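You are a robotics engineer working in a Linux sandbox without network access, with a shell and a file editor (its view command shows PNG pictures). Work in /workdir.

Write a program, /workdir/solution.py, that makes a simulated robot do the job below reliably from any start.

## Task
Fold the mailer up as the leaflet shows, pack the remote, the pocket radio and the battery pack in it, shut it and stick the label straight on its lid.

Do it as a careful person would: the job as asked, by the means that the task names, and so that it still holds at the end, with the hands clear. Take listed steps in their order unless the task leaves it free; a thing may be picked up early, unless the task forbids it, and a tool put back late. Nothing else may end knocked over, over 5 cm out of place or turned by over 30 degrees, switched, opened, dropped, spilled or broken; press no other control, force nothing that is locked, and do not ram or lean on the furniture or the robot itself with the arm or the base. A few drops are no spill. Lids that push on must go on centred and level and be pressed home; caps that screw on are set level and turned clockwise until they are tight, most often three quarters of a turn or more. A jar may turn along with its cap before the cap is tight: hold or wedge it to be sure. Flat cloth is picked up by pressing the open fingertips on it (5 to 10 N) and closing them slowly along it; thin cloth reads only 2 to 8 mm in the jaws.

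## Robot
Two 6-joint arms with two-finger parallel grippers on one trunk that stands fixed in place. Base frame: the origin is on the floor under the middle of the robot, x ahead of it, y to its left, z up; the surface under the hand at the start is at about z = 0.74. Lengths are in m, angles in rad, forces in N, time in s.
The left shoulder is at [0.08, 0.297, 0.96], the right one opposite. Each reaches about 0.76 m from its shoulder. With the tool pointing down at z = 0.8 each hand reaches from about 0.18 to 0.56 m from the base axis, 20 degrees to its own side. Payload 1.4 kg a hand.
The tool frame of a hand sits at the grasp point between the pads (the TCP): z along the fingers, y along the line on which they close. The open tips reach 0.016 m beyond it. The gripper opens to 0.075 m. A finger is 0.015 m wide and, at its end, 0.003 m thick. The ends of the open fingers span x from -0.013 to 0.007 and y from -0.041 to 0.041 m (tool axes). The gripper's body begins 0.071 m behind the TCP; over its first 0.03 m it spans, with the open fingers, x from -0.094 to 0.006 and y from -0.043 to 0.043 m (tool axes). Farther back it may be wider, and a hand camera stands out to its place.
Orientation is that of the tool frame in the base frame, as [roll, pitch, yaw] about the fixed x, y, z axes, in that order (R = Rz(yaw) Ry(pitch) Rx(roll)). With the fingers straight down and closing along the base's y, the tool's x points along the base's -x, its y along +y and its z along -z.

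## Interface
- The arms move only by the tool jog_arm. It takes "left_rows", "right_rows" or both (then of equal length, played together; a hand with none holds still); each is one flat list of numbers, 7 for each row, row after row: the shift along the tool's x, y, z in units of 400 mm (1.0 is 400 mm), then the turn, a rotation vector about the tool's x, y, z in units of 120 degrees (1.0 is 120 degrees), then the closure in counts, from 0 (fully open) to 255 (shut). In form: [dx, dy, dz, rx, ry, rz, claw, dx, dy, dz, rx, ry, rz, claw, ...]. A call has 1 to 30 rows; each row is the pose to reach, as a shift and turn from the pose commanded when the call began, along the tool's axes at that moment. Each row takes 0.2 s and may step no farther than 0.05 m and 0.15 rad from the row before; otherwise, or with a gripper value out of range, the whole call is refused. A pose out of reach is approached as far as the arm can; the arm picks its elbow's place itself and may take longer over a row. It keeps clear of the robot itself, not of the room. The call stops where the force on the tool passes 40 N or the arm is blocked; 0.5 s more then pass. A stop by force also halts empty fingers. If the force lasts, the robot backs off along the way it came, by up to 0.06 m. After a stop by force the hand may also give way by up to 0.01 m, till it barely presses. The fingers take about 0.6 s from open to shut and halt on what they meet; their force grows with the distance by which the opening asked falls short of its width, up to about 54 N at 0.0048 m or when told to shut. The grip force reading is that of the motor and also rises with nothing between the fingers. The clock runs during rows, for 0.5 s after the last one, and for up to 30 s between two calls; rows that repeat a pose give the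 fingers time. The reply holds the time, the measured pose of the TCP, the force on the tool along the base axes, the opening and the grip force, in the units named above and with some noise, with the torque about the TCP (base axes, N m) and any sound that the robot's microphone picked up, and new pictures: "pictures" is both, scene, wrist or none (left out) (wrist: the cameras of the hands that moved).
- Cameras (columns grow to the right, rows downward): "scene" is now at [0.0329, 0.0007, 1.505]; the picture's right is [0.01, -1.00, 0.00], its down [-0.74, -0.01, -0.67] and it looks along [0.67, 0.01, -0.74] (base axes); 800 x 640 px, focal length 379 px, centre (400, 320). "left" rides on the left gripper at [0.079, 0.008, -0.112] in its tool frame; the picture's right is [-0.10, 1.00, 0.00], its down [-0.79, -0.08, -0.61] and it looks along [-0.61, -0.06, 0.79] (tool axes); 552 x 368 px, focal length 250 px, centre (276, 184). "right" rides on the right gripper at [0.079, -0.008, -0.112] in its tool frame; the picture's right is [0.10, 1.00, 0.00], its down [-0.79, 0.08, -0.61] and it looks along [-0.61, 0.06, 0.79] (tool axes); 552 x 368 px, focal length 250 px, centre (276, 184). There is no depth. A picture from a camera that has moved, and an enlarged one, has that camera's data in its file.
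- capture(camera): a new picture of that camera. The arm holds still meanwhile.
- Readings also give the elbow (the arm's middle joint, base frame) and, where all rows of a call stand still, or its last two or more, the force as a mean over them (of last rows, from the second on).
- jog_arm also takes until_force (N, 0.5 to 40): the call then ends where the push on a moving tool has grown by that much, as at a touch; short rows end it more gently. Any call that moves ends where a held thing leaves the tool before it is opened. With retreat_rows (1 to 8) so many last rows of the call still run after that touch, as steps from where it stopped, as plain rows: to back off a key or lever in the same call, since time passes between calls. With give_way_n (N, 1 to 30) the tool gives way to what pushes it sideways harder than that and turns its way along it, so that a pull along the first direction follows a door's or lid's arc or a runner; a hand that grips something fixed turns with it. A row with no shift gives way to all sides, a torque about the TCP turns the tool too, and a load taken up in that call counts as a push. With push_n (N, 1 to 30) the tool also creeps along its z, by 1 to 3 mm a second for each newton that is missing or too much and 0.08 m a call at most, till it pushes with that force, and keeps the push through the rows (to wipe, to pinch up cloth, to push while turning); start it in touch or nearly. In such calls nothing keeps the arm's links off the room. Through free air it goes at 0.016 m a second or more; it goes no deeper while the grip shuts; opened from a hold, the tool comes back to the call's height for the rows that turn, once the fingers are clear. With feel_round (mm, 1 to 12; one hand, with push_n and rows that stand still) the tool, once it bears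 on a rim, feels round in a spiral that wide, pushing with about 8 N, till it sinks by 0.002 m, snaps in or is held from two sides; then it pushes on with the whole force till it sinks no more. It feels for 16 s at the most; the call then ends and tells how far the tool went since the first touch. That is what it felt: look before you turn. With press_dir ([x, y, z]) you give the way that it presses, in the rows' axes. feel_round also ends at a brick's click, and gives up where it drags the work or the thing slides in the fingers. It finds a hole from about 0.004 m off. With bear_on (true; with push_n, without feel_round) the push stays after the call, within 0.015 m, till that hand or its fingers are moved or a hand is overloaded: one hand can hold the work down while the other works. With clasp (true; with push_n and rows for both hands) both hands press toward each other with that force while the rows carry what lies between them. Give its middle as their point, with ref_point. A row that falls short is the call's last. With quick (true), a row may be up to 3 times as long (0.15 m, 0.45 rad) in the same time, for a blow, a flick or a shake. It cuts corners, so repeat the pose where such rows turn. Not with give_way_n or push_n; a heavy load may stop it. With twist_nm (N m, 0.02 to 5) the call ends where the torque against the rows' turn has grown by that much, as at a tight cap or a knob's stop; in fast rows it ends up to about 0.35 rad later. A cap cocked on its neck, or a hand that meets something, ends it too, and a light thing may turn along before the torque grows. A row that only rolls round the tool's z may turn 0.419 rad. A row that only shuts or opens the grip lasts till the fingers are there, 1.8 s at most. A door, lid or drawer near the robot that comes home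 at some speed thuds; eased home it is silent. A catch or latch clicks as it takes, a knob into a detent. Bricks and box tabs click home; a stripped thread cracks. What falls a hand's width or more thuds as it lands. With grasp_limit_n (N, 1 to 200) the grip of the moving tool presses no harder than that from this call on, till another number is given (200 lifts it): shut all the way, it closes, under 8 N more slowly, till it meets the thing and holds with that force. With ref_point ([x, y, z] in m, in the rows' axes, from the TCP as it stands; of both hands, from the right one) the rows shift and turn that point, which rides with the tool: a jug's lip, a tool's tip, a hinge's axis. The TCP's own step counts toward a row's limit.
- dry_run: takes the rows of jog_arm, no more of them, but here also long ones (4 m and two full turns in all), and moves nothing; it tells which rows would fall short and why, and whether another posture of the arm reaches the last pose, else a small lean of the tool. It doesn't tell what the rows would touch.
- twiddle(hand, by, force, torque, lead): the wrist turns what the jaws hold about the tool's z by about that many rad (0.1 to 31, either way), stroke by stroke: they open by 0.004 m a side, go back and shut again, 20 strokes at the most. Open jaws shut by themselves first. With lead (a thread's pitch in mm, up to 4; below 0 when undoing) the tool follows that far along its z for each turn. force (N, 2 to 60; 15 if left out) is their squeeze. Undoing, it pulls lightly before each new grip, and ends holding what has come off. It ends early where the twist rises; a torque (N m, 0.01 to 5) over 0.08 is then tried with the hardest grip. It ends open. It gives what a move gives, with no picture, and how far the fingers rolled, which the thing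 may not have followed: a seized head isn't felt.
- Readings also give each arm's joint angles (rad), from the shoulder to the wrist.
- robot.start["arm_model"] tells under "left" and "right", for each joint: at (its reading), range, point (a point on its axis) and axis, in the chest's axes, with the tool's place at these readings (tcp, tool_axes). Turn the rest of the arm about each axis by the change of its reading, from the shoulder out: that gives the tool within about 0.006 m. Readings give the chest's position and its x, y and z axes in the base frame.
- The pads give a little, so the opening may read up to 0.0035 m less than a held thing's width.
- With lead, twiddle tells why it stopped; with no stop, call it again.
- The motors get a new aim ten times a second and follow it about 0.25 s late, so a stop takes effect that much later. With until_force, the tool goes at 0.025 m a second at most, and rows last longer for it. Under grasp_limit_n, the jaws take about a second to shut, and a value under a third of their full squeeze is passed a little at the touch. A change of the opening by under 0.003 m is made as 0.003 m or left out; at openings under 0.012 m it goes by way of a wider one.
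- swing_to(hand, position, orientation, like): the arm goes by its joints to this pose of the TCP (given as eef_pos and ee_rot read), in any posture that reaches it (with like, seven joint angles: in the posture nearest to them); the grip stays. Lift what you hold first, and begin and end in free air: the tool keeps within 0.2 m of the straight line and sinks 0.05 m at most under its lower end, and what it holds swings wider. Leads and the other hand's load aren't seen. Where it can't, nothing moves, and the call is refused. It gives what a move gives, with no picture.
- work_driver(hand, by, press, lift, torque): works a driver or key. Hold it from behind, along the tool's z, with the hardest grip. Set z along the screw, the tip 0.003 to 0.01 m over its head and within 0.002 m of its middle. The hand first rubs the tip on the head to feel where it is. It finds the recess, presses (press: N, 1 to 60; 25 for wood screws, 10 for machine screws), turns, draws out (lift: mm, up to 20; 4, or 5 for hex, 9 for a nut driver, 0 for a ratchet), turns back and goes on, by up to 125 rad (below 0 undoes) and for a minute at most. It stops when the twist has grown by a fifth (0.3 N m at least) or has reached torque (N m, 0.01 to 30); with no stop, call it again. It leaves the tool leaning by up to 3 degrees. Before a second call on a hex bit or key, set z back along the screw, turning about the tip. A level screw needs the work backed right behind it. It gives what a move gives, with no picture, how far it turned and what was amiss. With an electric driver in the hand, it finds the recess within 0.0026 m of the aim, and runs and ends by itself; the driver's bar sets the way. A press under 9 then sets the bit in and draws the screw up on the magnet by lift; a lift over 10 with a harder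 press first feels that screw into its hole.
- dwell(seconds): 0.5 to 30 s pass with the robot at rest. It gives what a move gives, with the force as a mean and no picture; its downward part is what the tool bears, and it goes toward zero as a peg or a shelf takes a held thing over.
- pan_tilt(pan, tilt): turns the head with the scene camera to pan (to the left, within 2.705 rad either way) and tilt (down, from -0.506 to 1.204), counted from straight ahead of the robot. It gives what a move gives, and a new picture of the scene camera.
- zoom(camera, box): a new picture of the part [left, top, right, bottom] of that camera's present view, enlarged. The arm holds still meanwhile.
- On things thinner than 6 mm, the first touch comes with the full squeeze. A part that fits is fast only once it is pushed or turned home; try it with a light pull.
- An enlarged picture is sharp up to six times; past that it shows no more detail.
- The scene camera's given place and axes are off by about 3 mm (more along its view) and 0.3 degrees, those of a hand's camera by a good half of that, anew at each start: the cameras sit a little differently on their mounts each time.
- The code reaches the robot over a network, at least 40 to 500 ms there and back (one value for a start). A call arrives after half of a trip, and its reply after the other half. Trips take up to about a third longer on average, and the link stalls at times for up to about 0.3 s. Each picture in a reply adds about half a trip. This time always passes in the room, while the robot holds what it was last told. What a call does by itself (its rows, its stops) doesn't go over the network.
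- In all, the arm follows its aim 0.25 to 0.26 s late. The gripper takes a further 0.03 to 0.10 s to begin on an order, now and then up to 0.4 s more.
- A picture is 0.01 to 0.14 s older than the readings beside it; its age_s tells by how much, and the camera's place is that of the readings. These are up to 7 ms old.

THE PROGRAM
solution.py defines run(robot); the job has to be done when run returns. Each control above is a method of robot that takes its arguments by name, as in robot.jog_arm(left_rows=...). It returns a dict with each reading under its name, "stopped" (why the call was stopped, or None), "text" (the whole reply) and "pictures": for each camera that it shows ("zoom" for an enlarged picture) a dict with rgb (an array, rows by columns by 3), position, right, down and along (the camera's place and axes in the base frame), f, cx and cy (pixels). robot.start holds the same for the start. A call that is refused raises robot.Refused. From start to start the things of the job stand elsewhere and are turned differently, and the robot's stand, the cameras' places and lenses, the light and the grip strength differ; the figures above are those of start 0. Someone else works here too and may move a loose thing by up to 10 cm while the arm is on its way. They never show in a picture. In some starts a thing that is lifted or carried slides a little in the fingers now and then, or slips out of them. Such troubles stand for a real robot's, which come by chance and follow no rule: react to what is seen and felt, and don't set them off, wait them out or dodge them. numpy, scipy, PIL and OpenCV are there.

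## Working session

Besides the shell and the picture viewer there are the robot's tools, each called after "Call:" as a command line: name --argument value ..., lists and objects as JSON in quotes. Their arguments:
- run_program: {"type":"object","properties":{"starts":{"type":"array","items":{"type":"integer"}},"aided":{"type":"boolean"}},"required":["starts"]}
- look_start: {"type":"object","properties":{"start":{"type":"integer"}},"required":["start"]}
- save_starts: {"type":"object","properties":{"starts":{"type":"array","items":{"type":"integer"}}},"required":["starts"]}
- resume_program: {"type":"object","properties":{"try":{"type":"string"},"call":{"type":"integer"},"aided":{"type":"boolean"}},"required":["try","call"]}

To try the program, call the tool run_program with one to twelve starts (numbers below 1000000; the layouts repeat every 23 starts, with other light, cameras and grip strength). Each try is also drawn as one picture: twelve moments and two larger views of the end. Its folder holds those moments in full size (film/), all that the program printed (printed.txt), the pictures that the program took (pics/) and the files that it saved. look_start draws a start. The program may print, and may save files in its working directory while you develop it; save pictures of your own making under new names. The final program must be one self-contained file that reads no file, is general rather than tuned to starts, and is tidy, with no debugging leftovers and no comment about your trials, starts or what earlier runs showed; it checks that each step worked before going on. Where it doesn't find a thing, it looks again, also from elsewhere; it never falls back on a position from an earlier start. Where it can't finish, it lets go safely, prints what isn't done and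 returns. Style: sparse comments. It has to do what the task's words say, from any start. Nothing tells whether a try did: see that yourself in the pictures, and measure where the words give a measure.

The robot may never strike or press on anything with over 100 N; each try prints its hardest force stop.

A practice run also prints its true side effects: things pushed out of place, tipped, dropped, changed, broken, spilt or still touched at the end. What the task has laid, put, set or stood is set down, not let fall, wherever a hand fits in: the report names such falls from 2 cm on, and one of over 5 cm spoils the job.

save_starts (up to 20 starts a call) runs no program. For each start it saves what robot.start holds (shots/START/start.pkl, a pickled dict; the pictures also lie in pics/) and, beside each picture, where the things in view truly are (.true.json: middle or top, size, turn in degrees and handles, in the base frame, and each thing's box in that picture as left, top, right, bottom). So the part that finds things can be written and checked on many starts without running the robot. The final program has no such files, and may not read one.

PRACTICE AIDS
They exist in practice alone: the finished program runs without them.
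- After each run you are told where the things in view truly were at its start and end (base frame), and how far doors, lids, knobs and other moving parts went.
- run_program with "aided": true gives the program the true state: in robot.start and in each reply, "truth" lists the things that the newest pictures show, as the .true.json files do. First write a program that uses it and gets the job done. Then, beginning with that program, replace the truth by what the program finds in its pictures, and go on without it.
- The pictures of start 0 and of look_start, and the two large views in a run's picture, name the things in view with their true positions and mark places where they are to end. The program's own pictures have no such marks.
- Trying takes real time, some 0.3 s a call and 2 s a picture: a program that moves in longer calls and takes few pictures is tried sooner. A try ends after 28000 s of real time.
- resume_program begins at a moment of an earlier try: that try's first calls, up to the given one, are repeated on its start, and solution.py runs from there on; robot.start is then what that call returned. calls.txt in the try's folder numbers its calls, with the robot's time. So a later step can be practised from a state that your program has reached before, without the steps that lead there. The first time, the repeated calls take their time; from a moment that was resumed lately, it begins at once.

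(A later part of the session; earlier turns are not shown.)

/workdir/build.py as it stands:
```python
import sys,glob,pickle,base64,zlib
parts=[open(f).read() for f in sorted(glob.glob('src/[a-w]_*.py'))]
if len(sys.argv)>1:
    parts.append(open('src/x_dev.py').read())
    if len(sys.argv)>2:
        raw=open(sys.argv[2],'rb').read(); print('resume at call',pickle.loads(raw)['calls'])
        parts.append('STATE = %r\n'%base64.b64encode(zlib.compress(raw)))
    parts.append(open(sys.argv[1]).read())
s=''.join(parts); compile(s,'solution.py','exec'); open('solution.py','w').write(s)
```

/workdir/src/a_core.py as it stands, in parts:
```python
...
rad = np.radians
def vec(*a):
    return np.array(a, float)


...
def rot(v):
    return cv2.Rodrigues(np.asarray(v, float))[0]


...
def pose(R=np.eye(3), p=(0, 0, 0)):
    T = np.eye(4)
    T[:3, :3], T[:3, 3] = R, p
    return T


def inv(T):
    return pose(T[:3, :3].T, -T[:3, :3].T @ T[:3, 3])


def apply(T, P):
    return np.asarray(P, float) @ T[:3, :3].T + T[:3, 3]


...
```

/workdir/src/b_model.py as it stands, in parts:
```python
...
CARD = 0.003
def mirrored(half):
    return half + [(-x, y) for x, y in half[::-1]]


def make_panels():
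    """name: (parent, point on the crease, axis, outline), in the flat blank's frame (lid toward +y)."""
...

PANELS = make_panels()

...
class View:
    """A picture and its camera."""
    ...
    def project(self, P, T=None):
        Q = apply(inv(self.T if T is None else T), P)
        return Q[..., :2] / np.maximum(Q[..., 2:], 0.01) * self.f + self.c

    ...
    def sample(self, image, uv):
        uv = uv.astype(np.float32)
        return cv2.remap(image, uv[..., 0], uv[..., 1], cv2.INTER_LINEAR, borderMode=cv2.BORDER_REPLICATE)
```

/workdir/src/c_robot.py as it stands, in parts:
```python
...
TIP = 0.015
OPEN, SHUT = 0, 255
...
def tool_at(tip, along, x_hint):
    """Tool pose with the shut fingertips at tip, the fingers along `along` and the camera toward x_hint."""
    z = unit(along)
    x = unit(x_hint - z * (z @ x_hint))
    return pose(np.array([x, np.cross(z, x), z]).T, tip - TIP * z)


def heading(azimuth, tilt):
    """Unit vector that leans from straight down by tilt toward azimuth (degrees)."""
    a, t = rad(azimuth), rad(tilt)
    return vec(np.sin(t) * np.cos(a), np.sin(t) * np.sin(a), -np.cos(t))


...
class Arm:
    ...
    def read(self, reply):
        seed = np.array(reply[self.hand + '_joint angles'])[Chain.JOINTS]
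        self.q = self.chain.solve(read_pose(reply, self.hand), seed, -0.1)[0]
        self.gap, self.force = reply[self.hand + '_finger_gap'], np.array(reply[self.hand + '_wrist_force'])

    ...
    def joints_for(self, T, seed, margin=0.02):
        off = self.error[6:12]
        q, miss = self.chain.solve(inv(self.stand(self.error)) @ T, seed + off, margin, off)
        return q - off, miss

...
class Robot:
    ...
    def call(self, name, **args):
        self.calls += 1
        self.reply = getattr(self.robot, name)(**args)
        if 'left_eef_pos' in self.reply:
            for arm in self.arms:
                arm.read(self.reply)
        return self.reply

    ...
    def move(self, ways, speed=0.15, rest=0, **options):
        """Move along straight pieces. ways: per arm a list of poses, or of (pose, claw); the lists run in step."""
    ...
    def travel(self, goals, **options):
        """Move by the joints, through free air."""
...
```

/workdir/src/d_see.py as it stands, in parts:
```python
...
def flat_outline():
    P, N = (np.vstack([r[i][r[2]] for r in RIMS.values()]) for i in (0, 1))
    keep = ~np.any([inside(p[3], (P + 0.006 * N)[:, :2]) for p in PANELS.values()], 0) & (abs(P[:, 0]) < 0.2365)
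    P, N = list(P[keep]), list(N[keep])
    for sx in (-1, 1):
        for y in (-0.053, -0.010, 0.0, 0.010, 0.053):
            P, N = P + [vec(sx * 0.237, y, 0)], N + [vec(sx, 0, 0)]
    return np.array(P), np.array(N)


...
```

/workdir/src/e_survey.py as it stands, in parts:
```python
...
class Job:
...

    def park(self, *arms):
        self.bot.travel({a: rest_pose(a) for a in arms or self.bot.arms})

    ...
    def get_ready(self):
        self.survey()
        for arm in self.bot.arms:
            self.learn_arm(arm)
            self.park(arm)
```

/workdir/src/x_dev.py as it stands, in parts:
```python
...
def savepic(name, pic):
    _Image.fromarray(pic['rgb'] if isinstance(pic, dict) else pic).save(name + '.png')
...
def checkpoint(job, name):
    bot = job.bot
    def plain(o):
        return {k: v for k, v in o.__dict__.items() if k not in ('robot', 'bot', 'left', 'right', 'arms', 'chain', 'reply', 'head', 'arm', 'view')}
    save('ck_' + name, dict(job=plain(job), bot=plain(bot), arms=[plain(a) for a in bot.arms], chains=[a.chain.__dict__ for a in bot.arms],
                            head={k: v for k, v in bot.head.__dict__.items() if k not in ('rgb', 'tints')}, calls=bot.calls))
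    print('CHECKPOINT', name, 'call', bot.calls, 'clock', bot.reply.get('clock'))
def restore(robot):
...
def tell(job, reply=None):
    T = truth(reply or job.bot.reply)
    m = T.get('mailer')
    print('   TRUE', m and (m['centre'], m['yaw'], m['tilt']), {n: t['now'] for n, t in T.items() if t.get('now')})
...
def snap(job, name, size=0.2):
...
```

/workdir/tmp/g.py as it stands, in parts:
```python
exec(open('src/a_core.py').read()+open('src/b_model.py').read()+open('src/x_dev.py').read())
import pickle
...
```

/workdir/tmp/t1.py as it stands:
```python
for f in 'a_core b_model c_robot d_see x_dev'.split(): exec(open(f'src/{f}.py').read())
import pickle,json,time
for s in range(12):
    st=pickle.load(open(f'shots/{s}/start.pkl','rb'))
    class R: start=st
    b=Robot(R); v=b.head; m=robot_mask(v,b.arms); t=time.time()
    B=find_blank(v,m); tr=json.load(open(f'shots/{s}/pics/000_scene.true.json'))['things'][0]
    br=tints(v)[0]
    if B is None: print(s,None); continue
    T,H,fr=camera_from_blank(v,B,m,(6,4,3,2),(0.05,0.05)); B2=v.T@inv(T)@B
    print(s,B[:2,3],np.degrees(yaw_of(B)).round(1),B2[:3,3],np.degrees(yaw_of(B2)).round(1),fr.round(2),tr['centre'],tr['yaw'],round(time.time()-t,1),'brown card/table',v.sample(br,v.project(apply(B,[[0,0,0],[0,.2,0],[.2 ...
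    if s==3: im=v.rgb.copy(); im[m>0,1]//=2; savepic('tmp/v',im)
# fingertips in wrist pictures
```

Call:
run_program --starts '[5,7]' --aided true

```text
start 5: the program ran to its end; ended at 64 s after 21 calls; force stops 0; side effects: none; picture: runs/005_start5/film.png
truly, at the start (base frame, m): mailer middle [0.365, -0.052, 0.741], turned -82.0 degrees; remote middle [0.586, 0.256, 0.748], turned 99.0 degrees; mailer inside top [0.369, -0.051, 0.743], turned -82.0 degrees; pocket radio middle [0.322, 0.414, 0.749], turned 83.0 degrees; battery pack middle [0.488, 0.218, 0.748], turned -44.0 degrees; label middle [0.594, -0.294, 0.815], turned -107.0 degrees; mailer front wall middle [0.27, -0.065, 0.741], turned to 0.0 degrees (shut 90.0, open 0.0); mailer right front ear middle [0.289, -0.192, 0.741], turned to -0.0 degrees (shut 90.0, open 0.0); mailer right outer wall middle [0.384, -0.186, 0.741], turned to 0.0 degrees (shut 90.0, open 0.0); mailer back wall middle [0.461, -0.038, 0.741], turned to -0.0 degrees (shut 90.0, open 0.0); mailer right wall top middle [0.389, -0.222, 0.741], turned to 0.0 degrees (shut 90.0, open 0.0); mailer left front ear middle [0.253, 0.062, 0.741], turned to -0.0 degrees (shut 90.0, open 0.0); mailer left outer wall middle [0.346, 0.083, 0.741], turned to 0.0 degrees (shut 90.0, open 0.0); mailer right back ear middle [0.477, -0.166, 0.741], turned to 0.0 degrees (shut 90.0, open 0.0); mailer right inner wall middle [0.394, -0.257, 0.741], turned to 0.0 degrees (shut 90.0, open 0.0); mailer left wall top middle [0.341, 0.119, 0.741], turned to 0.0 degrees (shut 90.0, open 0.0)
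truly, at the end (base frame, m): mailer middle [0.365, -0.052, 0.741], turned -82.0 degrees; remote middle [0.586, 0.256, 0.748], turned 99.0 degrees; mailer inside top [0.369, -0.051, 0.743], turned -82.0 degrees; pocket radio middle [0.322, 0.414, 0.749], turned 83.0 degrees; battery pack middle [0.488, 0.218, 0.748], turned -44.0 degrees; label middle [0.594, -0.294, 0.815], turned -107.0 degrees; mailer right front ear middle [0.289, -0.192, 0.741], turned to -0.0 degrees (shut 90.0, open 0.0); mailer right inner wall middle [0.394, -0.257, 0.741], turned to 0.0 degrees (shut 90.0, open 0.0); mailer right wall top middle [0.389, -0.222, 0.741], turned to 0.0 degrees (shut 90.0, open 0.0); mailer right outer wall middle [0.384, -0.186, 0.741], turned to 0.0 degrees (shut 90.0, open 0.0); mailer left inner wall middle [0.336, 0.154, 0.741], turned to 0.0 degrees (shut 90.0, open 0.0); mailer front wall middle [0.27, -0.065, 0.741], turned to 0.0 degrees (shut 90.0, open 0.0)
truly, parts that move: mailer front wall turns from 90 (shut) to 0 (open) degrees: 0 at the start, 0 to 0 on the way, 0 at the end; mailer right front ear turns from 90 (shut) to 0 (open) degrees: -0 at the start, -0 to -0 on the way, -0 at the end; mailer right outer wall turns from 90 (shut) to 0 (open) degrees: 0 at the start, 0 to 0 on the way, 0 at the end; mailer back wall turns from 90 (shut) to 0 (open) degrees: -0 at the start, -0 to -0 on the way, -0 at the end; mailer right wall top turns from 90 (shut) to 0 (open) degrees: 0 at the start, 0 to 0 on the way, 0 at the end; mailer left front ear turns from 90 (shut) to 0 (open) degrees: -0 at the start, -0 to -0 on the way, -0 at the end; mailer left outer wall turns from 90 (shut) to 0 (open) degrees: 0 at the start, 0 to 0 on the way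, 0 at the end; mailer right back ear turns from 90 (shut) to 0 (open) degrees: 0 at the start, 0 to 0 on the way, 0 at the end
blank [ 0.3679 -0.051   0.74  ] -81.7716729720487 fix [-0.002   0.0003  0.0044] [-0.015   0.0441  0.    ] 0.9840255591054313
left 8 2 rms 0.9368128273421296 base [  6.5452  -5.42     4.6259 -14.5044   1.4072   2.0259] [-0.0748  0.0271  0.3738 -4.211  -0.2582  1.9073] cam [ 0.0759  0.0544 -0.7711]
right 8 2 rms 1.026635007648188 base [ -9.5026 -13.2573  -8.1802   8.8902  -4.46    -2.1246] [-0.1299  0.1657  0.6336  0.911  -2.7942  2.0219] cam [0.4212 1.8028 0.8356]
CHECKPOINT ready call 21 clock 63.5

start 7: the program ran to its end; ended at 73 s after 21 calls; force stops 0; side effects: none; picture: runs/005_start7/film.png
truly, at the start (base frame, m): mailer middle [0.415, -0.078, 0.741], turned -86.0 degrees; remote middle [0.583, 0.295, 0.748], turned 92.0 degrees; mailer inside top [0.419, -0.078, 0.743], turned -86.0 degrees; pocket radio middle [0.312, 0.284, 0.749], turned 96.0 degrees; battery pack middle [0.566, 0.155, 0.748], turned -42.0 degrees; label middle [0.486, -0.407, 0.815], turned -80.0 degrees; mailer front wall middle [0.319, -0.085, 0.741], turned to 0.0 degrees (shut 90.0, open 0.0); mailer right front ear middle [0.329, -0.213, 0.741], turned to -0.0 degrees (shut 90.0, open 0.0); mailer right outer wall middle [0.425, -0.214, 0.741], turned to 0.0 degrees (shut 90.0, open 0.0); mailer left front ear middle [0.311, 0.043, 0.741], turned to -0.0 degrees (shut 90.0, open 0.0); mailer right wall top middle [0.427, -0.25, 0.741], turned to 0.0 degrees (shut 90.0, open 0.0); mailer right inner wall middle [0.43, -0.285, 0.741], turned to 0.0 degrees (shut 90.0, open 0.0); mailer back wall middle [0.511, -0.071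, 0.741], turned to -0.0 degrees (shut 90.0, open 0.0); mailer left outer wall middle [0.405, 0.057, 0.741], turned to 0.0 degrees (shut 90.0, open 0.0); mailer right back ear middle [0.519, -0.2, 0.741], turned to 0.0 degrees (shut 90.0, open 0.0); mailer left wall top middle [0.403, 0.093, 0.741], turned to 0.0 degrees (shut 90.0, open 0.0)
truly, at the end (base frame, m): mailer middle [0.415, -0.078, 0.741], turned -86.0 degrees; remote middle [0.583, 0.295, 0.748], turned 92.0 degrees; mailer inside top [0.419, -0.078, 0.743], turned -86.0 degrees; pocket radio middle [0.312, 0.284, 0.749], turned 96.0 degrees; battery pack middle [0.566, 0.155, 0.748], turned -42.0 degrees; label middle [0.486, -0.407, 0.815], turned -80.0 degrees; mailer right front ear middle [0.329, -0.213, 0.741], turned to -0.0 degrees (shut 90.0, open 0.0); mailer right inner wall middle [0.43, -0.285, 0.741], turned to 0.0 degrees (shut 90.0, open 0.0); mailer right wall top middle [0.427, -0.25, 0.741], turned to 0.0 degrees (shut 90.0, open 0.0); label feeder middle [0.512, -0.402, 0.777], turned -80.0 degrees; mailer right outer wall middle [0.425, -0.214, 0.741], turned to 0.0 degrees (shut 90.0, open 0.0); mailer front wall middle [0.319, -0.085, 0.741], turned to 0.0 degrees (shut 90.0, open 0.0)
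truly, parts that move: mailer front wall turns from 90 (shut) to 0 (open) degrees: 0 at the start, 0 to 0 on the way, 0 at the end; mailer right front ear turns from 90 (shut) to 0 (open) degrees: -0 at the start, -0 to -0 on the way, -0 at the end; mailer right outer wall turns from 90 (shut) to 0 (open) degrees: 0 at the start, 0 to 0 on the way, 0 at the end; mailer left front ear turns from 90 (shut) to 0 (open) degrees: -0 at the start, -0 to -0 on the way, -0 at the end; mailer right wall top turns from 90 (shut) to 0 (open) degrees: 0 at the start, 0 to 0 on the way, 0 at the end; mailer right inner wall turns from 90 (shut) to 0 (open) degrees: 0 at the start, 0 to 0 on the way, 0 at the end; mailer back wall turns from 90 (shut) to 0 (open) degrees: -0 at the start, -0 to -0 on the way, -0 at the end; mailer left outer wall turns from 90 (shut) to 0 (open) degrees: 0 at the start, 0 to 0 on the way, 0 at the end
blank [ 0.4107 -0.0837  0.74  ] -86.06263706159557 fix [-0.0033  0.0007  0.0062] [ 0.1528 -0.1451  0.0002] 0.9839743589743589
out of reach left -1 0.017
left 8 2 rms 0.8615629195788641 base [ 10.7737  -2.9223   4.5851 -16.1368  -5.6628   1.1622] [-0.0741  0.0772 -0.0061 -2.7189 -0.4614  0.6629] cam [-0.8132  0.863   2.0767]
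right 8 2 rms 1.1757045397220807 base [-11.1388 -17.2908  -3.1345  15.7867   0.7091  -4.753 ] [-0.0508  0.0554  1.1958  4.0456  0.9084 -2.4048] cam [-0.6978 -1.7756  0.669 ]
CHECKPOINT ready call 21 clock 73.0
```

```bash
cd /workdir; ls runs
```

```text
002_start0
003_start0
004_start0
005_start5
005_start7
```

```bash
cd /workdir; ls runs/005_start5/pics | head -8; cat > tmp/t3.py <<'EOF'
for f in 'a_core b_model c_robot d_see x_dev'.split(): exec(open(f'src/{f}.py').read())
import pickle,json,glob
from PIL import Image
acc=[]
for s in (5,7):
    f=glob.glob(f'runs/005_start{s}/pics/*zoom.png')[0]
    pic=json.load(open(f[:-3]+'json')); pic['rgb']=np.array(Image.open(f))[...,:3]
    ck=pickle.load(open(f'runs/005_start{s}/ck_ready.pkl','rb'))
    v=View(pic); B=ck['job']['B']   # given camera, blank centre on the given ray
    k=4000
    u,w=np.meshgrid(np.arange(-0.25,0.25,1/k),np.arange(0.32,-0.14,-1/k))
    im=v.sample(v.rgb,v.project(apply(B,np.stack([u,w,0*u+CARD],-1)),ck['bot']['head_fix']@v.T)).astype(float)
    acc+=[im,im[:,::-1]]
im=np.mean(acc,0)[:,1000:]; im=(im*1.4).clip(0,255).astype('u1').copy()
for n,p in PANELS.items():
    for x,y in p[3]: cv2.circle(im,(int(round(x*k-.5)),int(round((0.32-y)*k))),2,(255,0,0),-1)
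savepic('tmp/v',np.rot90(im).copy())
EOF
python3 tmp/t3.py
```

```text
000_left.json
000_left.png
000_right.json
000_right.png
000_scene.json
000_scene.png
002_scene.json
002_scene.png
```

View /workdir/tmp/v.png

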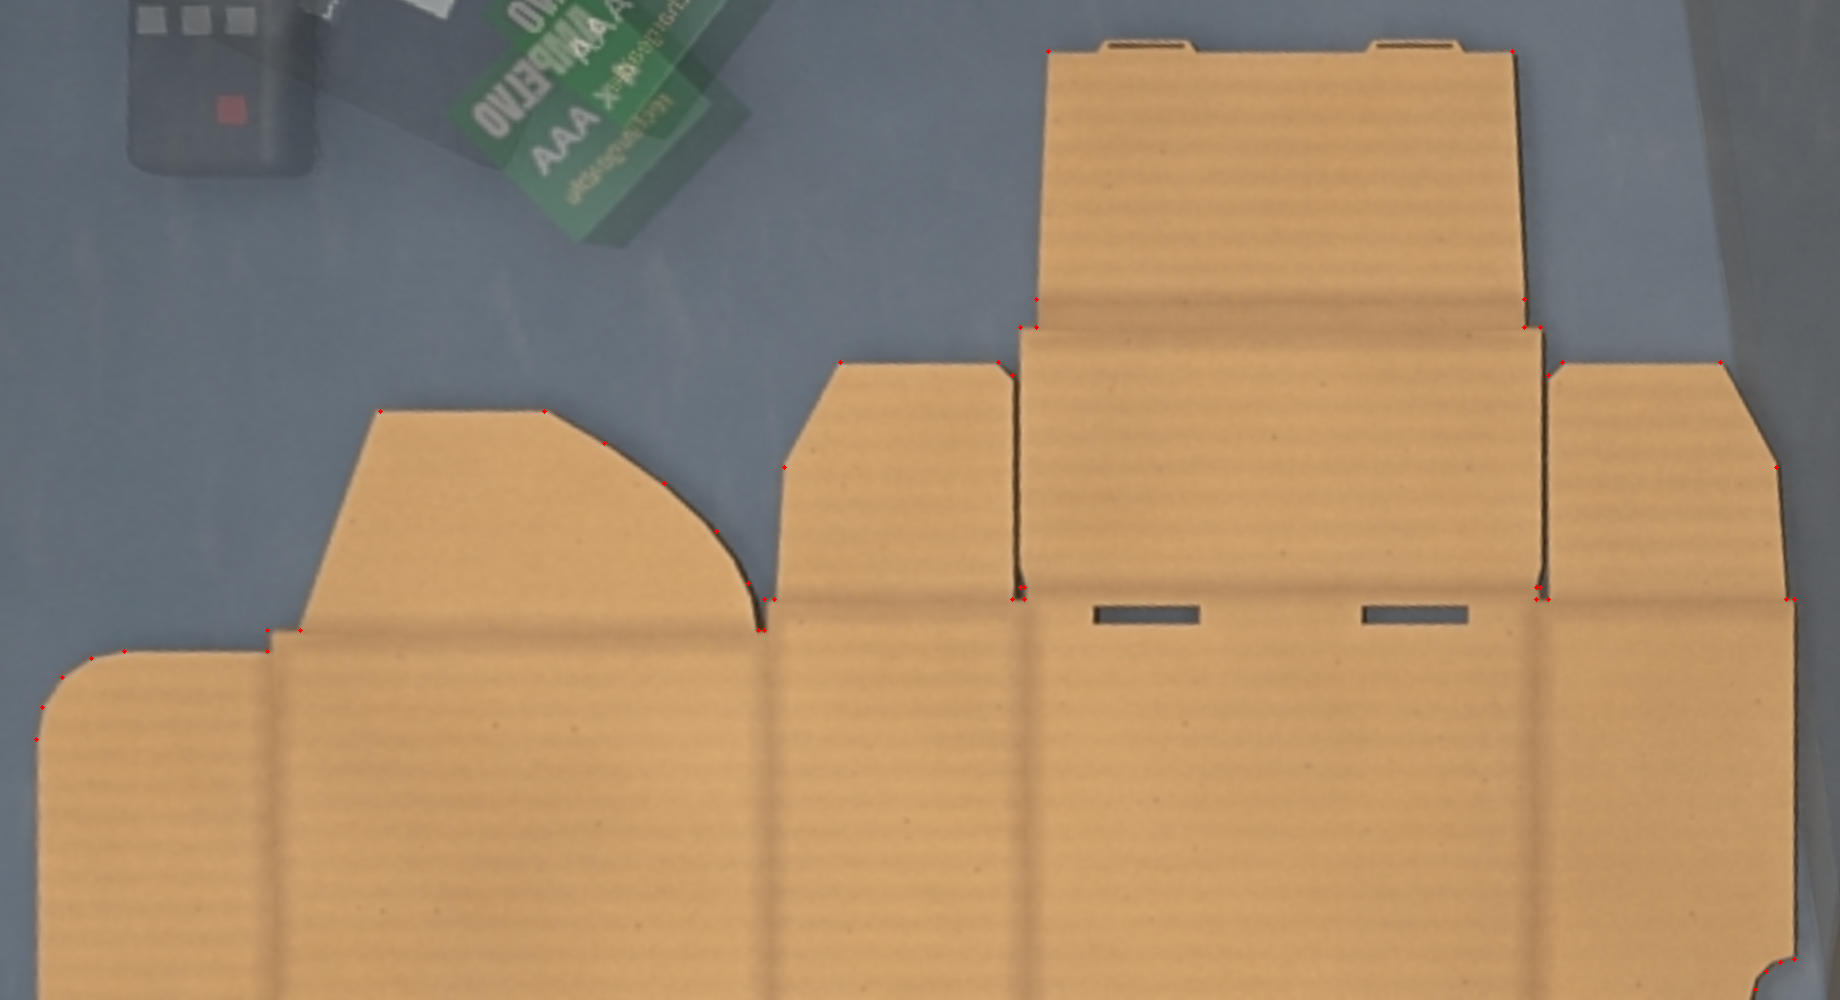

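```bash
cd /workdir; python3 - <<'EOF'
p='src/b_model.py';s=open(p).read()
a=s.index("    notch = ");b=s.index("PANELS = make_panels()")
s=s[:a]+'''    notch = [(10.2 * np.cos(a), -129.3 + 10.2 * np.sin(a)) for a in rad([75, 45, 20, 0])]
    round_ = [(65.5 + 22 * np.cos(a), 291 + 22 * np.sin(a)) for a in rad([0, 22, 45, 68, 90])]
    ear = [(100, 67.5), (157, 67.5), (160.4, 71), (160.4, 110.8), (134, 124.8), (100, 127.2)]
    wing = [(92.3, 131.4), (104.7, 134), (117.8, 142), (130, 155), (140, 170), (148, 184.5), (148, 227), (92.3, 246.7)]
    table = {
        'base': (None, (0, 0), (1, 0), mirrored([(103.2, -64), (103.2, 64)])),
        'front': ('base', (0, -64), (-1, 0), mirrored(notch + [(100, -129.3), (100, -64)])),
        'back': ('base', (0, 64), (1, 0), mirrored([(100, 64), (100, 129.2)])),
        'lid': ('back', (0, 129.2), (1, 0), mirrored([(92.3, 129.2), (92.3, 253.3)])),
        'flap': ('lid', (0, 253.3), (1, 0), mirrored([(87.5, 253.3)] + round_))}
    for side, s in (('L', -1), ('R', 1)):
        for name, parent, x, outline in (
                ('fear', 'front', 100, [(x, -y) for x, y in ear[::-1]]),
                ('bear', 'back', 100, ear),
                ('wing', 'lid', 92.3, wing),
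                ('outer', 'base', 103.2, [(103.2, -65.5), (168.2, -65.5), (168.2, 65.5), (103.2, 65.5)]),
                ('top', 'outer' + side, 168.2, [(168.2, -61.5), (175, -61.4), (175, 61.4), (168.2, 61.5)]),
                ('inner', 'top' + side, 175, [(175, -61.4), (238.6, -58.5), (238.6, 58.5), (175, 61.4)])):
            table[name + side] = (parent, (s * x, 0), (0, -s), [(s * a, b) for a, b in outline[::s]])
    return {n: (p, vec(*c, 500 * CARD) / 1000, vec(*a, 0), np.array(o) / 1000) for n, (p, c, a, o) in table.items()}


'''+s[b:]
open(p,'w').write(s)
p='src/d_see.py';s=open(p).read()
s=s.replace("< 0.2365)","< 0.238)").replace("sx * 0.237,","sx * 0.2386,")
open(p,'w').write(s)
p='src/e_survey.py';s=open(p).read()
s=s.replace("""    def park(self, *arms):""","""    def at(self, x, y, z):
        \"\"\"A point given in mm in the mailer's frame.\"\"\"
        return apply(self.B, vec(x, y, z) / 1000)

    def tool(self, tip, azimuth, tilt, roll=0.0):
        \"\"\"Tool pose in the mailer's frame; at roll 0 the camera trails under the hand, at 90 it is on its left.\"\"\"
        T = tool_at(vec(*tip) / 1000, heading(azimuth, tilt), heading(azimuth, tilt - 90))
        return self.B @ T @ pose(rot([0, 0, rad(roll)]))

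    def tip_of(self, arm):
        return apply(inv(self.B), arm.tip) * 1000

    def park(self, *arms):""")
open(p,'w').write(s)
EOF
python3 tmp/t1.py | cut -c1-90 | awk '{print}' | head -12
cat >> src/x_dev.py <<'EOF'
def st(job, tag=''):
    r = job.bot.reply
    print(tag, *[f"{a.hand[0]} tip {job.tip_of(a).round(1)} aim {(apply(inv(job.B) @ a.aim, [0, 0, TIP]) * 1e3).round(1)} F {a.force} gap {a.gap}" for a in job.bot.arms], r['stopped'] or '',
          [l for l in r['text'].split('\n') if 'sound' in l or 'heard' in l or 'click' in l] or '')
EOF
cat > tmp/ik.py <<'EOF'
import glob,pickle,zlib,base64
for f in sorted(glob.glob('src/[a-x]_*.py')): exec(open(f).read())
def load(ck):
    global STATE
    STATE=base64.b64encode(zlib.compress(open(ck,'rb').read()))
    class R: start={}
    return restore(R)
def chk(job,arm,T,tag=''):
    q,m=arm.joints_for(T,arm.chain.at); r=arm.chain.range
    print(tag,arm.hand,q.round(2),'miss %.3f'%m,'margin %.2f'%np.minimum(q-r[:,0],r[:,1]-q).min(),'cam',(apply(inv(job.B)@T,[.085,0,-.12])*1e3).round(0))
EOF
cat > tmp/t4.py <<'EOF'
exec(open('tmp/ik.py').read())
job=load('runs/005_start5/ck_ready.pkl')
for az in (90,60,30):
  for tilt in (0,25,50):
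    for roll in (-90,90):
        chk(job,job.left,job.tool((-50,-130,0),az,tilt,roll),(az,tilt,roll))
EOF
python3 tmp/t4.py
```

```text
0 [0.496 0.058] 21.0 [0.4965 0.0582 0.7359] 19.5 1.0 [0.492, 0.056, 0.741] 19.0 0.3 brown 
1 [0.4   0.126] -123.0 [0.3983 0.1275 0.7395] -123.6 1.0 [0.403, 0.129, 0.741] -123.0 0.3 
2 [ 0.424 -0.018] -123.0 [ 0.4253 -0.0162  0.7371] -122.5 1.0 [0.427, -0.012, 0.741] -122.
3 [ 0.404 -0.038] -108.0 [ 0.4025 -0.0392  0.7396] -106.8 1.0 [0.404, -0.04, 0.741] -107.0
4 [0.324 0.098] -93.0 [0.3245 0.0963 0.7417] -92.9 1.0 [0.327, 0.101, 0.741] -93.0 0.3 bro
5 [ 0.368 -0.05 ] -81.0 [ 0.3677 -0.0507  0.7403] -81.7 1.0 [0.365, -0.052, 0.741] -82.0 0
6 [ 0.46  -0.134] -33.0 [ 0.4525 -0.1321  0.7449] -33.8 1.0 [0.459, -0.134, 0.741] -34.0 0
7 [ 0.412 -0.082] -87.0 [ 0.4094 -0.0829  0.7416] -86.0 1.0 [0.415, -0.078, 0.741] -86.0 0
8 [0.48  0.086] -150.0 [0.4734 0.0848 0.7437] -148.5 1.0 [0.468, 0.08, 0.741] -149.0 0.3 b
9 [ 0.428 -0.162] -117.0 [ 0.4239 -0.1596  0.742 ] -117.8 1.0 [0.424, -0.166, 0.741] -118.
10 [ 0.388 -0.106] -87.0 [ 0.3854 -0.1055  0.7429] -86.8 1.0 [0.391, -0.102, 0.741] -87.0 
11 [0.416 0.066] -60.0 [0.4166 0.0626 0.7424] -60.0 1.0 [0.421, 0.061, 0.741] -60.0 0.3 br
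(90, 0, -90) left [0.98 0.56 2.1  0.55 1.57 2.04] miss 0.126 margin 0.02 cam [  35. -130.  135.]
(90, 0, 90) left [ 1.09  0.8   1.64  0.77  1.57 -0.38] miss 0.000 margin 0.77 cam [-135. -130.  135.]
(90, 25, -90) left [1.2  0.51 2.28 0.31 1.99 2.04] miss 0.166 margin 0.02 cam [  35. -187.  122.]
(90, 25, 90) left [ 1.27  0.77  1.78  0.58  2.   -0.21] miss 0.000 margin 0.96 cam [-135. -187.  122.]
(90, 50, -90) left [1.4  0.64 2.31 0.21 2.44 2.04] miss 0.209 margin 0.02 cam [  35. -233.   87.]
(90, 50, 90) left [ 1.43  0.9   1.78  0.53  2.44 -0.03] miss 0.000 margin 0.67 cam [-135. -233.   87.]
(60, 0, -90) left [0.95 0.61 2.   0.6  1.57 2.04] miss 0.013 margin 0.02 cam [  24. -172.  135.]
(60, 0, 90) left [ 1.14  0.76  1.71  0.73  1.57 -0.85] miss 0.000 margin 0.80 cam [-124.  -87.  135.]
(60, 25, -90) left [ 1.09  0.47  2.41 -0.02  1.85  2.04] miss 0.033 margin 0.02 cam [  -5. -222.  122.]
(60, 25, 90) left [ 1.29  0.62  2.1   0.2   1.91 -0.75] miss 0.000 margin 0.96 cam [-152. -137.  122.]
(60, 50, -90) left [ 1.26  0.67  2.66 -0.77  2.2   2.04] miss 0.033 margin 0.02 cam [ -28. -262.   87.]
(60, 50, 90) left [ 1.45  0.72  2.32 -0.36  2.3  -0.75] miss 0.000 margin 0.73 cam [-175. -177.   87.]
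(30, 0, -90) left [0.93 0.67 1.89 0.65 1.57 1.56] miss 0.000 margin 0.50 cam [  -8. -204.  135.]
(30, 0, 90) left [ 1.17  0.7   1.82  0.68  1.57 -1.35] miss 0.000 margin 0.71 cam [-92. -56. 135.]
(30, 25, -90) left [ 0.94  0.49  2.41 -0.12  1.58  1.57] miss 0.000 margin 0.49 cam [ -57. -232.  122.]
(30, 25, 90) left [ 1.23  0.52  2.33 -0.06  1.7  -1.31] miss 0.000 margin 0.72 cam [-142.  -85.  122.]
(30, 50, -90) left [ 0.95  0.75  2.73 -1.15  1.6   1.57] miss 0.000 margin 0.32 cam [ -97. -255.   87.]
(30, 50, 90) left [ 1.31  0.73  2.65 -1.01  1.87 -1.33] miss 0.000 margin 0.40 cam [-182. -108.   87.]
```

```bash
cd /workdir; cat > tmp/e4.py <<'EOF'
def run(robot):
    job=Job(robot)
    job.get_ready()
    checkpoint(job,'ready')
    bot,L,R=job.bot,job.left,job.right
    hold=lambda z: job.tool((60,0,z),160,25,0)
    f=lambda y,z,t=15: job.tool((-40,y,z),90,t,90)
    bot.travel({R:(hold(60),SHUT),L:(f(-140,60),SHUT)})
    bot.move({R:hold(12),L:f(-140,9)}); st(job)
    for dz in (6,3,0,-3,-6):
        bot.move({R:hold(3+dz),L:f(-140,max(dz,-3))},speed=0.03); st(job,dz)
    bot.move({R:hold(-10)}); st(job,'hold')
    for y in (-134,-131,-128,-125):
        bot.move({L:f(y,-3)},speed=0.03); st(job,y)
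    snap(job,'pushed')
    for a in (5,10,20,30,45,60):
        bot.move({L:f(-64-60*np.cos(rad(a)),60*np.sin(rad(a)))},speed=0.04); st(job,a); tell(job)
        if a in (20,60): snap(job,a)
    checkpoint(job,'up')
    bot.move({L:f(-150,70)}); snap(job,'released')
    bot.call('dwell',seconds=10); tell(job)
EOF
python3 build.py tmp/e4.py
```

```text
(no output)
```

Call:
run_program --starts '[5]' --aided true

```text
start 5: the program ran to its end; ended at 97 s after 45 calls; force stops 0; side effects: parcel is still touched; picture: runs/006_start5/film.png
truly, at the start (base frame, m): mailer middle [0.365, -0.052, 0.741], turned -82.0 degrees; remote middle [0.586, 0.256, 0.748], turned 99.0 degrees; mailer inside top [0.369, -0.051, 0.743], turned -82.0 degrees; pocket radio middle [0.322, 0.414, 0.749], turned 83.0 degrees; battery pack middle [0.488, 0.218, 0.748], turned -44.0 degrees; label middle [0.594, -0.294, 0.815], turned -107.0 degrees; mailer front wall middle [0.27, -0.065, 0.741], turned to 0.0 degrees (shut 90.0, open 0.0); mailer right front ear middle [0.289, -0.192, 0.741], turned to -0.0 degrees (shut 90.0, open 0.0); mailer right outer wall middle [0.384, -0.186, 0.741], turned to 0.0 degrees (shut 90.0, open 0.0); mailer back wall middle [0.461, -0.038, 0.741], turned to -0.0 degrees (shut 90.0, open 0.0); mailer right wall top middle [0.389, -0.222, 0.741], turned to 0.0 degrees (shut 90.0, open 0.0); mailer left front ear middle [0.253, 0.062, 0.741], turned to -0.0 degrees (shut 90.0, open 0.0); mailer left outer wall middle [0.346, 0.083, 0.741], turned to 0.0 degrees (shut 90.0, open 0.0); mailer right back ear middle [0.477, -0.166, 0.741], turned to 0.0 degrees (shut 90.0, open 0.0); mailer right inner wall middle [0.394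, -0.257, 0.741], turned to 0.0 degrees (shut 90.0, open 0.0); mailer left wall top middle [0.341, 0.119, 0.741], turned to 0.0 degrees (shut 90.0, open 0.0)
truly, at the end (base frame, m): mailer middle [0.366, -0.051, 0.741], turned -82.0 degrees; remote middle [0.586, 0.256, 0.748], turned 99.0 degrees; mailer inside top [0.37, -0.05, 0.743], turned -82.0 degrees; pocket radio middle [0.322, 0.414, 0.749], turned 83.0 degrees; battery pack middle [0.488, 0.218, 0.748], turned -44.0 degrees; label middle [0.594, -0.294, 0.815], turned -107.0 degrees; mailer right outer wall middle [0.385, -0.186, 0.741], turned to 0.0 degrees (shut 90.0, open 0.0); mailer front wall middle [0.271, -0.064, 0.742], turned to 0.0 degrees (shut 90.0, open 0.0); mailer right wall top middle [0.39, -0.221, 0.742], turned to -0.0 degrees (shut 90.0, open 0.0); mailer right front ear middle [0.29, -0.192, 0.742], turned to 0.0 degrees (shut 90.0, open 0.0); mailer right back ear middle [0.478, -0.165, 0.742], turned to 0.0 degrees (shut 90.0, open 0.0); mailer back wall middle [0.462, -0.038, 0.741], turned to 0.0 degrees (shut 90.0, open 0.0); mailer left front ear middle [0.254, 0.063, 0.742], turned to 0.0 degrees (shut 90.0, open 0.0); mailer right inner wall middle [0.395, -0.256, 0.742], turned to -0.0 degrees (shut 90.0, open 0.0); mailer left outer wall middle [0.347, 0.084, 0.741], turned to -0.0 degrees (shut 90.0, open 0.0); mailer right lid wing middle [0.573, -0.14, 0.741], turned to 0.0 degrees (shut 90.0, open 0.0)
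truly, parts that move: mailer front wall turns from 90 (shut) to 0 (open) degrees: 0 at the start, 0 to 0 on the way, 0 at the end; mailer right front ear turns from 90 (shut) to 0 (open) degrees: -0 at the start, -0 to -0 on the way, 0 at the end; mailer right outer wall turns from 90 (shut) to 0 (open) degrees: 0 at the start, 0 to 0 on the way, 0 at the end; mailer back wall turns from 90 (shut) to 0 (open) degrees: -0 at the start, -0 to -0 on the way, 0 at the end; mailer right wall top turns from 90 (shut) to 0 (open) degrees: 0 at the start, 0 to 0 on the way, -0 at the end; mailer left front ear turns from 90 (shut) to 0 (open) degrees: -0 at the start, -0 to -0 on the way, 0 at the end; mailer left outer wall turns from 90 (shut) to 0 (open) degrees: 0 at the start, 0 to 0 on the way, -0 at the end; mailer right back ear turns from 90 (shut) to 0 (open) degrees: 0 at the start, 0 to 0 on the way, 0 at the end
[ -47.3 -130.9    3.1] aim [ -40. -140.   -3.] F [1.  0.1 1.6] gap 0.0 r tip [60.9 -2.4  5.6] aim [60. -0. -3.] F [-4.5 -2.9 10.2] gap 0.0  
hold l tip [ -47.2 -131.     3. ] aim [ -40. -140.   -3.] F [-0.3 -0.2  1.5] gap 0.0 r tip [60.  -2.8  5.1] aim [ 60.   -0.1 -10. ] F [-1.1 -3.6 13.2] gap 0.0  
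-134 l tip [ -47.5 -129.2    3.1] aim [ -40. -134.   -3.] F [-3.1  1.4  2.4] gap 0.0 r tip [60.2 -2.7  5.1] aim [ 60.   -0.1 -10. ] F [-4.7 -3.4 14.1] gap 0.0  
-131 l tip [ -47.5 -128.8    2.8] aim [ -40. -131.   -3.] F [-6.1  5.2  3.9] gap 0.0 r tip [60.2 -2.7  5.1] aim [ 60.   -0.1 -10. ] F [-3.5 -3.9 14.8] gap 0.0  
-128 l tip [ -47.7 -128.5    2.9] aim [ -40. -128.   -3.] F [-5.2  0.8  3.2] gap 0.0 r tip [60.2 -2.4  5.1] aim [ 60.   -0.1 -10. ] F [-4.3 -3.1 14.6] gap 0.0  
-125 l tip [ -47.6 -128.1    3. ] aim [ -40. -125.   -3.] F [-5.6  1.1  3.4] gap 0.0 r tip [60.1 -2.3  5.1] aim [ 60.   -0.1 -10. ] F [-3.8 -2.9 15. ] gap 0.0  
SNAP 0 pushed
   TRUE ([0.365, -0.051, 0.741], -82.0, 0) {}
5 l tip [ -49.4 -117.4    6.5] aim [ -40.  -123.8    5.2] F [ 0.1 -0.7 -2. ] gap 0.0 r tip [59.8 -2.1  5.1] aim [ 60.   -0.1 -10. ] F [-3.4 -2.3 15.2] gap 0.0  
   TRUE ([0.366, -0.051, 0.741], -82.0, 0) {}
10 l tip [ -46.2 -113.4   14. ] aim [ -40.  -123.1   10.4] F [ 2.4 -6.8 -1.4] gap 0.0 r tip [59.8 -2.1  5.1] aim [ 60.   -0.1 -10. ] F [-4.1 -1.8 15.3] gap 0.0  
   TRUE ([0.366, -0.051, 0.741], -82.0, 0) {}
20 l tip [ -47.5 -111.2   22.8] aim [ -40.  -120.4   20.5] F [ 1.1 -2.7 -2.3] gap 0.0 r tip [59.8 -2.1  5.1] aim [ 60.   -0.1 -10. ] F [-3.4 -2.8 14.1] gap 0.0  
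   TRUE ([0.366, -0.051, 0.741], -82.0, 0) {}
SNAP 1 20
   TRUE ([0.366, -0.051, 0.741], -82.0, 0) {}
30 l tip [ -46.5 -107.5   32.4] aim [ -40. -116.   30.] F [-1.6  5.3 -0.3] gap 0.0 r tip [59.8 -2.   5.1] aim [ 60.   -0.1 -10. ] F [-3.7 -3.9 15. ] gap 0.0  
   TRUE ([0.366, -0.051, 0.741], -82.0, 0) {}
45 l tip [ -46.7 -105.4   33.5] aim [ -40.1 -106.4   42.4] F [-0.6 -0.7 -1.3] gap 0.0 r tip [59.7 -2.   5.1] aim [ 60.   -0.1 -10. ] F [-4.  -2.5 14.2] gap 0.0  
   TRUE ([0.366, -0.051, 0.741], -82.0, 0) {}
60 l tip [ -46.7 -105.4   33.4] aim [-40.1 -94.   52. ] F [-0.5  0.4 -0.9] gap 0.0 r tip [59.7 -2.   5.1] aim [ 60.   -0.1 -10. ] F [-3.  -2.4 13.9] gap 0.0  
   TRUE ([0.366, -0.051, 0.741], -82.0, 0) {}
SNAP 2 60
   TRUE ([0.366, -0.051, 0.741], -82.0, 0) {}
CHECKPOINT up call 42 clock None
SNAP 3 released
   TRUE ([0.366, -0.051, 0.741], -82.0, 0) {}
   TRUE ([0.366, -0.051, 0.741], -82.0, 0) {}
```

```bash
cd /workdir; head -22 runs/006_start5/printed.txt
```

```text
blank [ 0.3679 -0.0511  0.74  ] -81.75170160019398 fix [ 0.0002 -0.     -0.0005] [-0.0616  0.0729  0.    ] 0.966996699669967
left 8 2 rms 0.8752103704576522 base [  4.4568  -7.3552   4.4769 -13.724    1.5031   2.6339] [-0.0724 -0.011   0.5938 -4.2169 -0.2344  1.9478] cam [-0.0644  0.1487 -1.51  ]
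right 8 2 rms 0.7843646502556046 base [-11.3834 -12.041   -8.749    8.3254  -5.0017  -0.831 ] [-0.1384  0.1297  0.5301  0.862  -2.8806  1.9425] cam [0.4758 1.8104 0.1614]
CHECKPOINT ready call 21 clock 63.0
 l tip [ -46.4 -131.4   12.6] aim [ -40. -140.    9.] F [-1.2  2.3  1.6] gap 0.0 r tip [61.  -2.6 10.8] aim [60. -0. 12.] F [-4.1 -1.4  1.8] gap 0.0  
6 l tip [ -47.8 -130.9    8.9] aim [ -40. -140.    6.] F [-0.4  1.1  0.6] gap 0.0 r tip [60.7 -2.6  7.5] aim [60. -0.  9.] F [-2.9 -1.1  2.8] gap 0.0  
3 l tip [ -47.  -131.2    6.4] aim [ -40. -140.    3.] F [-0.1 -0.6  0.8] gap 0.0 r tip [60.3 -2.4  6.5] aim [60. -0.  6.] F [-0.9 -0.3  3.2] gap 0.0  
0 l tip [ -47.3 -130.9    3. ] aim [ -40. -140.    0.] F [ 0.9 -0.4  1.3] gap 0.0 r tip [60.5 -2.3  6.3] aim [60. -0.  3.] F [-0.7 -1.6  4.1] gap 0.0  
-3 l tip [ -47.2 -131.4    2.8] aim [ -40. -140.   -3.] F [ 0.4 -0.1  3. ] gap 0.0 r tip [60.4 -2.4  6. ] aim [60. -0.  0.] F [-1.8 -1.6  6.9] gap 0.0  
-6 l tip [ -47.3 -130.9    3.1] aim [ -40. -140.   -3.] F [1.  0.1 1.6] gap 0.0 r tip [60.9 -2.4  5.6] aim [60. -0. -3.] F [-4.5 -2.9 10.2] gap 0.0  
hold l tip [ -47.2 -131.     3. ] aim [ -40. -140.   -3.] F [-0.3 -0.2  1.5] gap 0.0 r tip [60.  -2.8  5.1] aim [ 60.   -0.1 -10. ] F [-1.1 -3.6 13.2] gap 0.0  
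-134 l tip [ -47.5 -129.2    3.1] aim [ -40. -134.   -3.] F [-3.1  1.4  2.4] gap 0.0 r tip [60.2 -2.7  5.1] aim [ 60.   -0.1 -10. ] F [-4.7 -3.4 14.1] gap 0.0  
-131 l tip [ -47.5 -128.8    2.8] aim [ -40. -131.   -3.] F [-6.1  5.2  3.9] gap 0.0 r tip [60.2 -2.7  5.1] aim [ 60.   -0.1 -10. ] F [-3.5 -3.9 14.8] gap 0.0  
-128 l tip [ -47.7 -128.5    2.9] aim [ -40. -128.   -3.] F [-5.2  0.8  3.2] gap 0.0 r tip [60.2 -2.4  5.1] aim [ 60.   -0.1 -10. ] F [-4.3 -3.1 14.6] gap 0.0  
-125 l tip [ -47.6 -128.1    3. ] aim [ -40. -125.   -3.] F [-5.6  1.1  3.4] gap 0.0 r tip [60.1 -2.3  5.1] aim [ 60.   -0.1 -10. ] F [-3.8 -2.9 15. ] gap 0.0  
SNAP 0 pushed
   TRUE ([0.365, -0.051, 0.741], -82.0, 0) {}
5 l tip [ -49.4 -117.4    6.5] aim [ -40.  -123.8    5.2] F [ 0.1 -0.7 -2. ] gap 0.0 r tip [59.8 -2.1  5.1] aim [ 60.   -0.1 -10. ] F [-3.4 -2.3 15.2] gap 0.0  
   TRUE ([0.366, -0.051, 0.741], -82.0, 0) {}
10 l tip [ -46.2 -113.4   14. ] aim [ -40.  -123.1   10.4] F [ 2.4 -6.8 -1.4] gap 0.0 r tip [59.8 -2.1  5.1] aim [ 60.   -0.1 -10. ] F [-4.1 -1.8 15.3] gap 0.0  
   TRUE ([0.366, -0.051, 0.741], -82.0, 0) {}
20 l tip [ -47.5 -111.2   22.8] aim [ -40.  -120.4   20.5] F [ 1.1 -2.7 -2.3] gap 0.0 r tip [59.8 -2.1  5.1] aim [ 60.   -0.1 -10. ] F [-3.4 -2.8 14.1] gap 0.0  
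```

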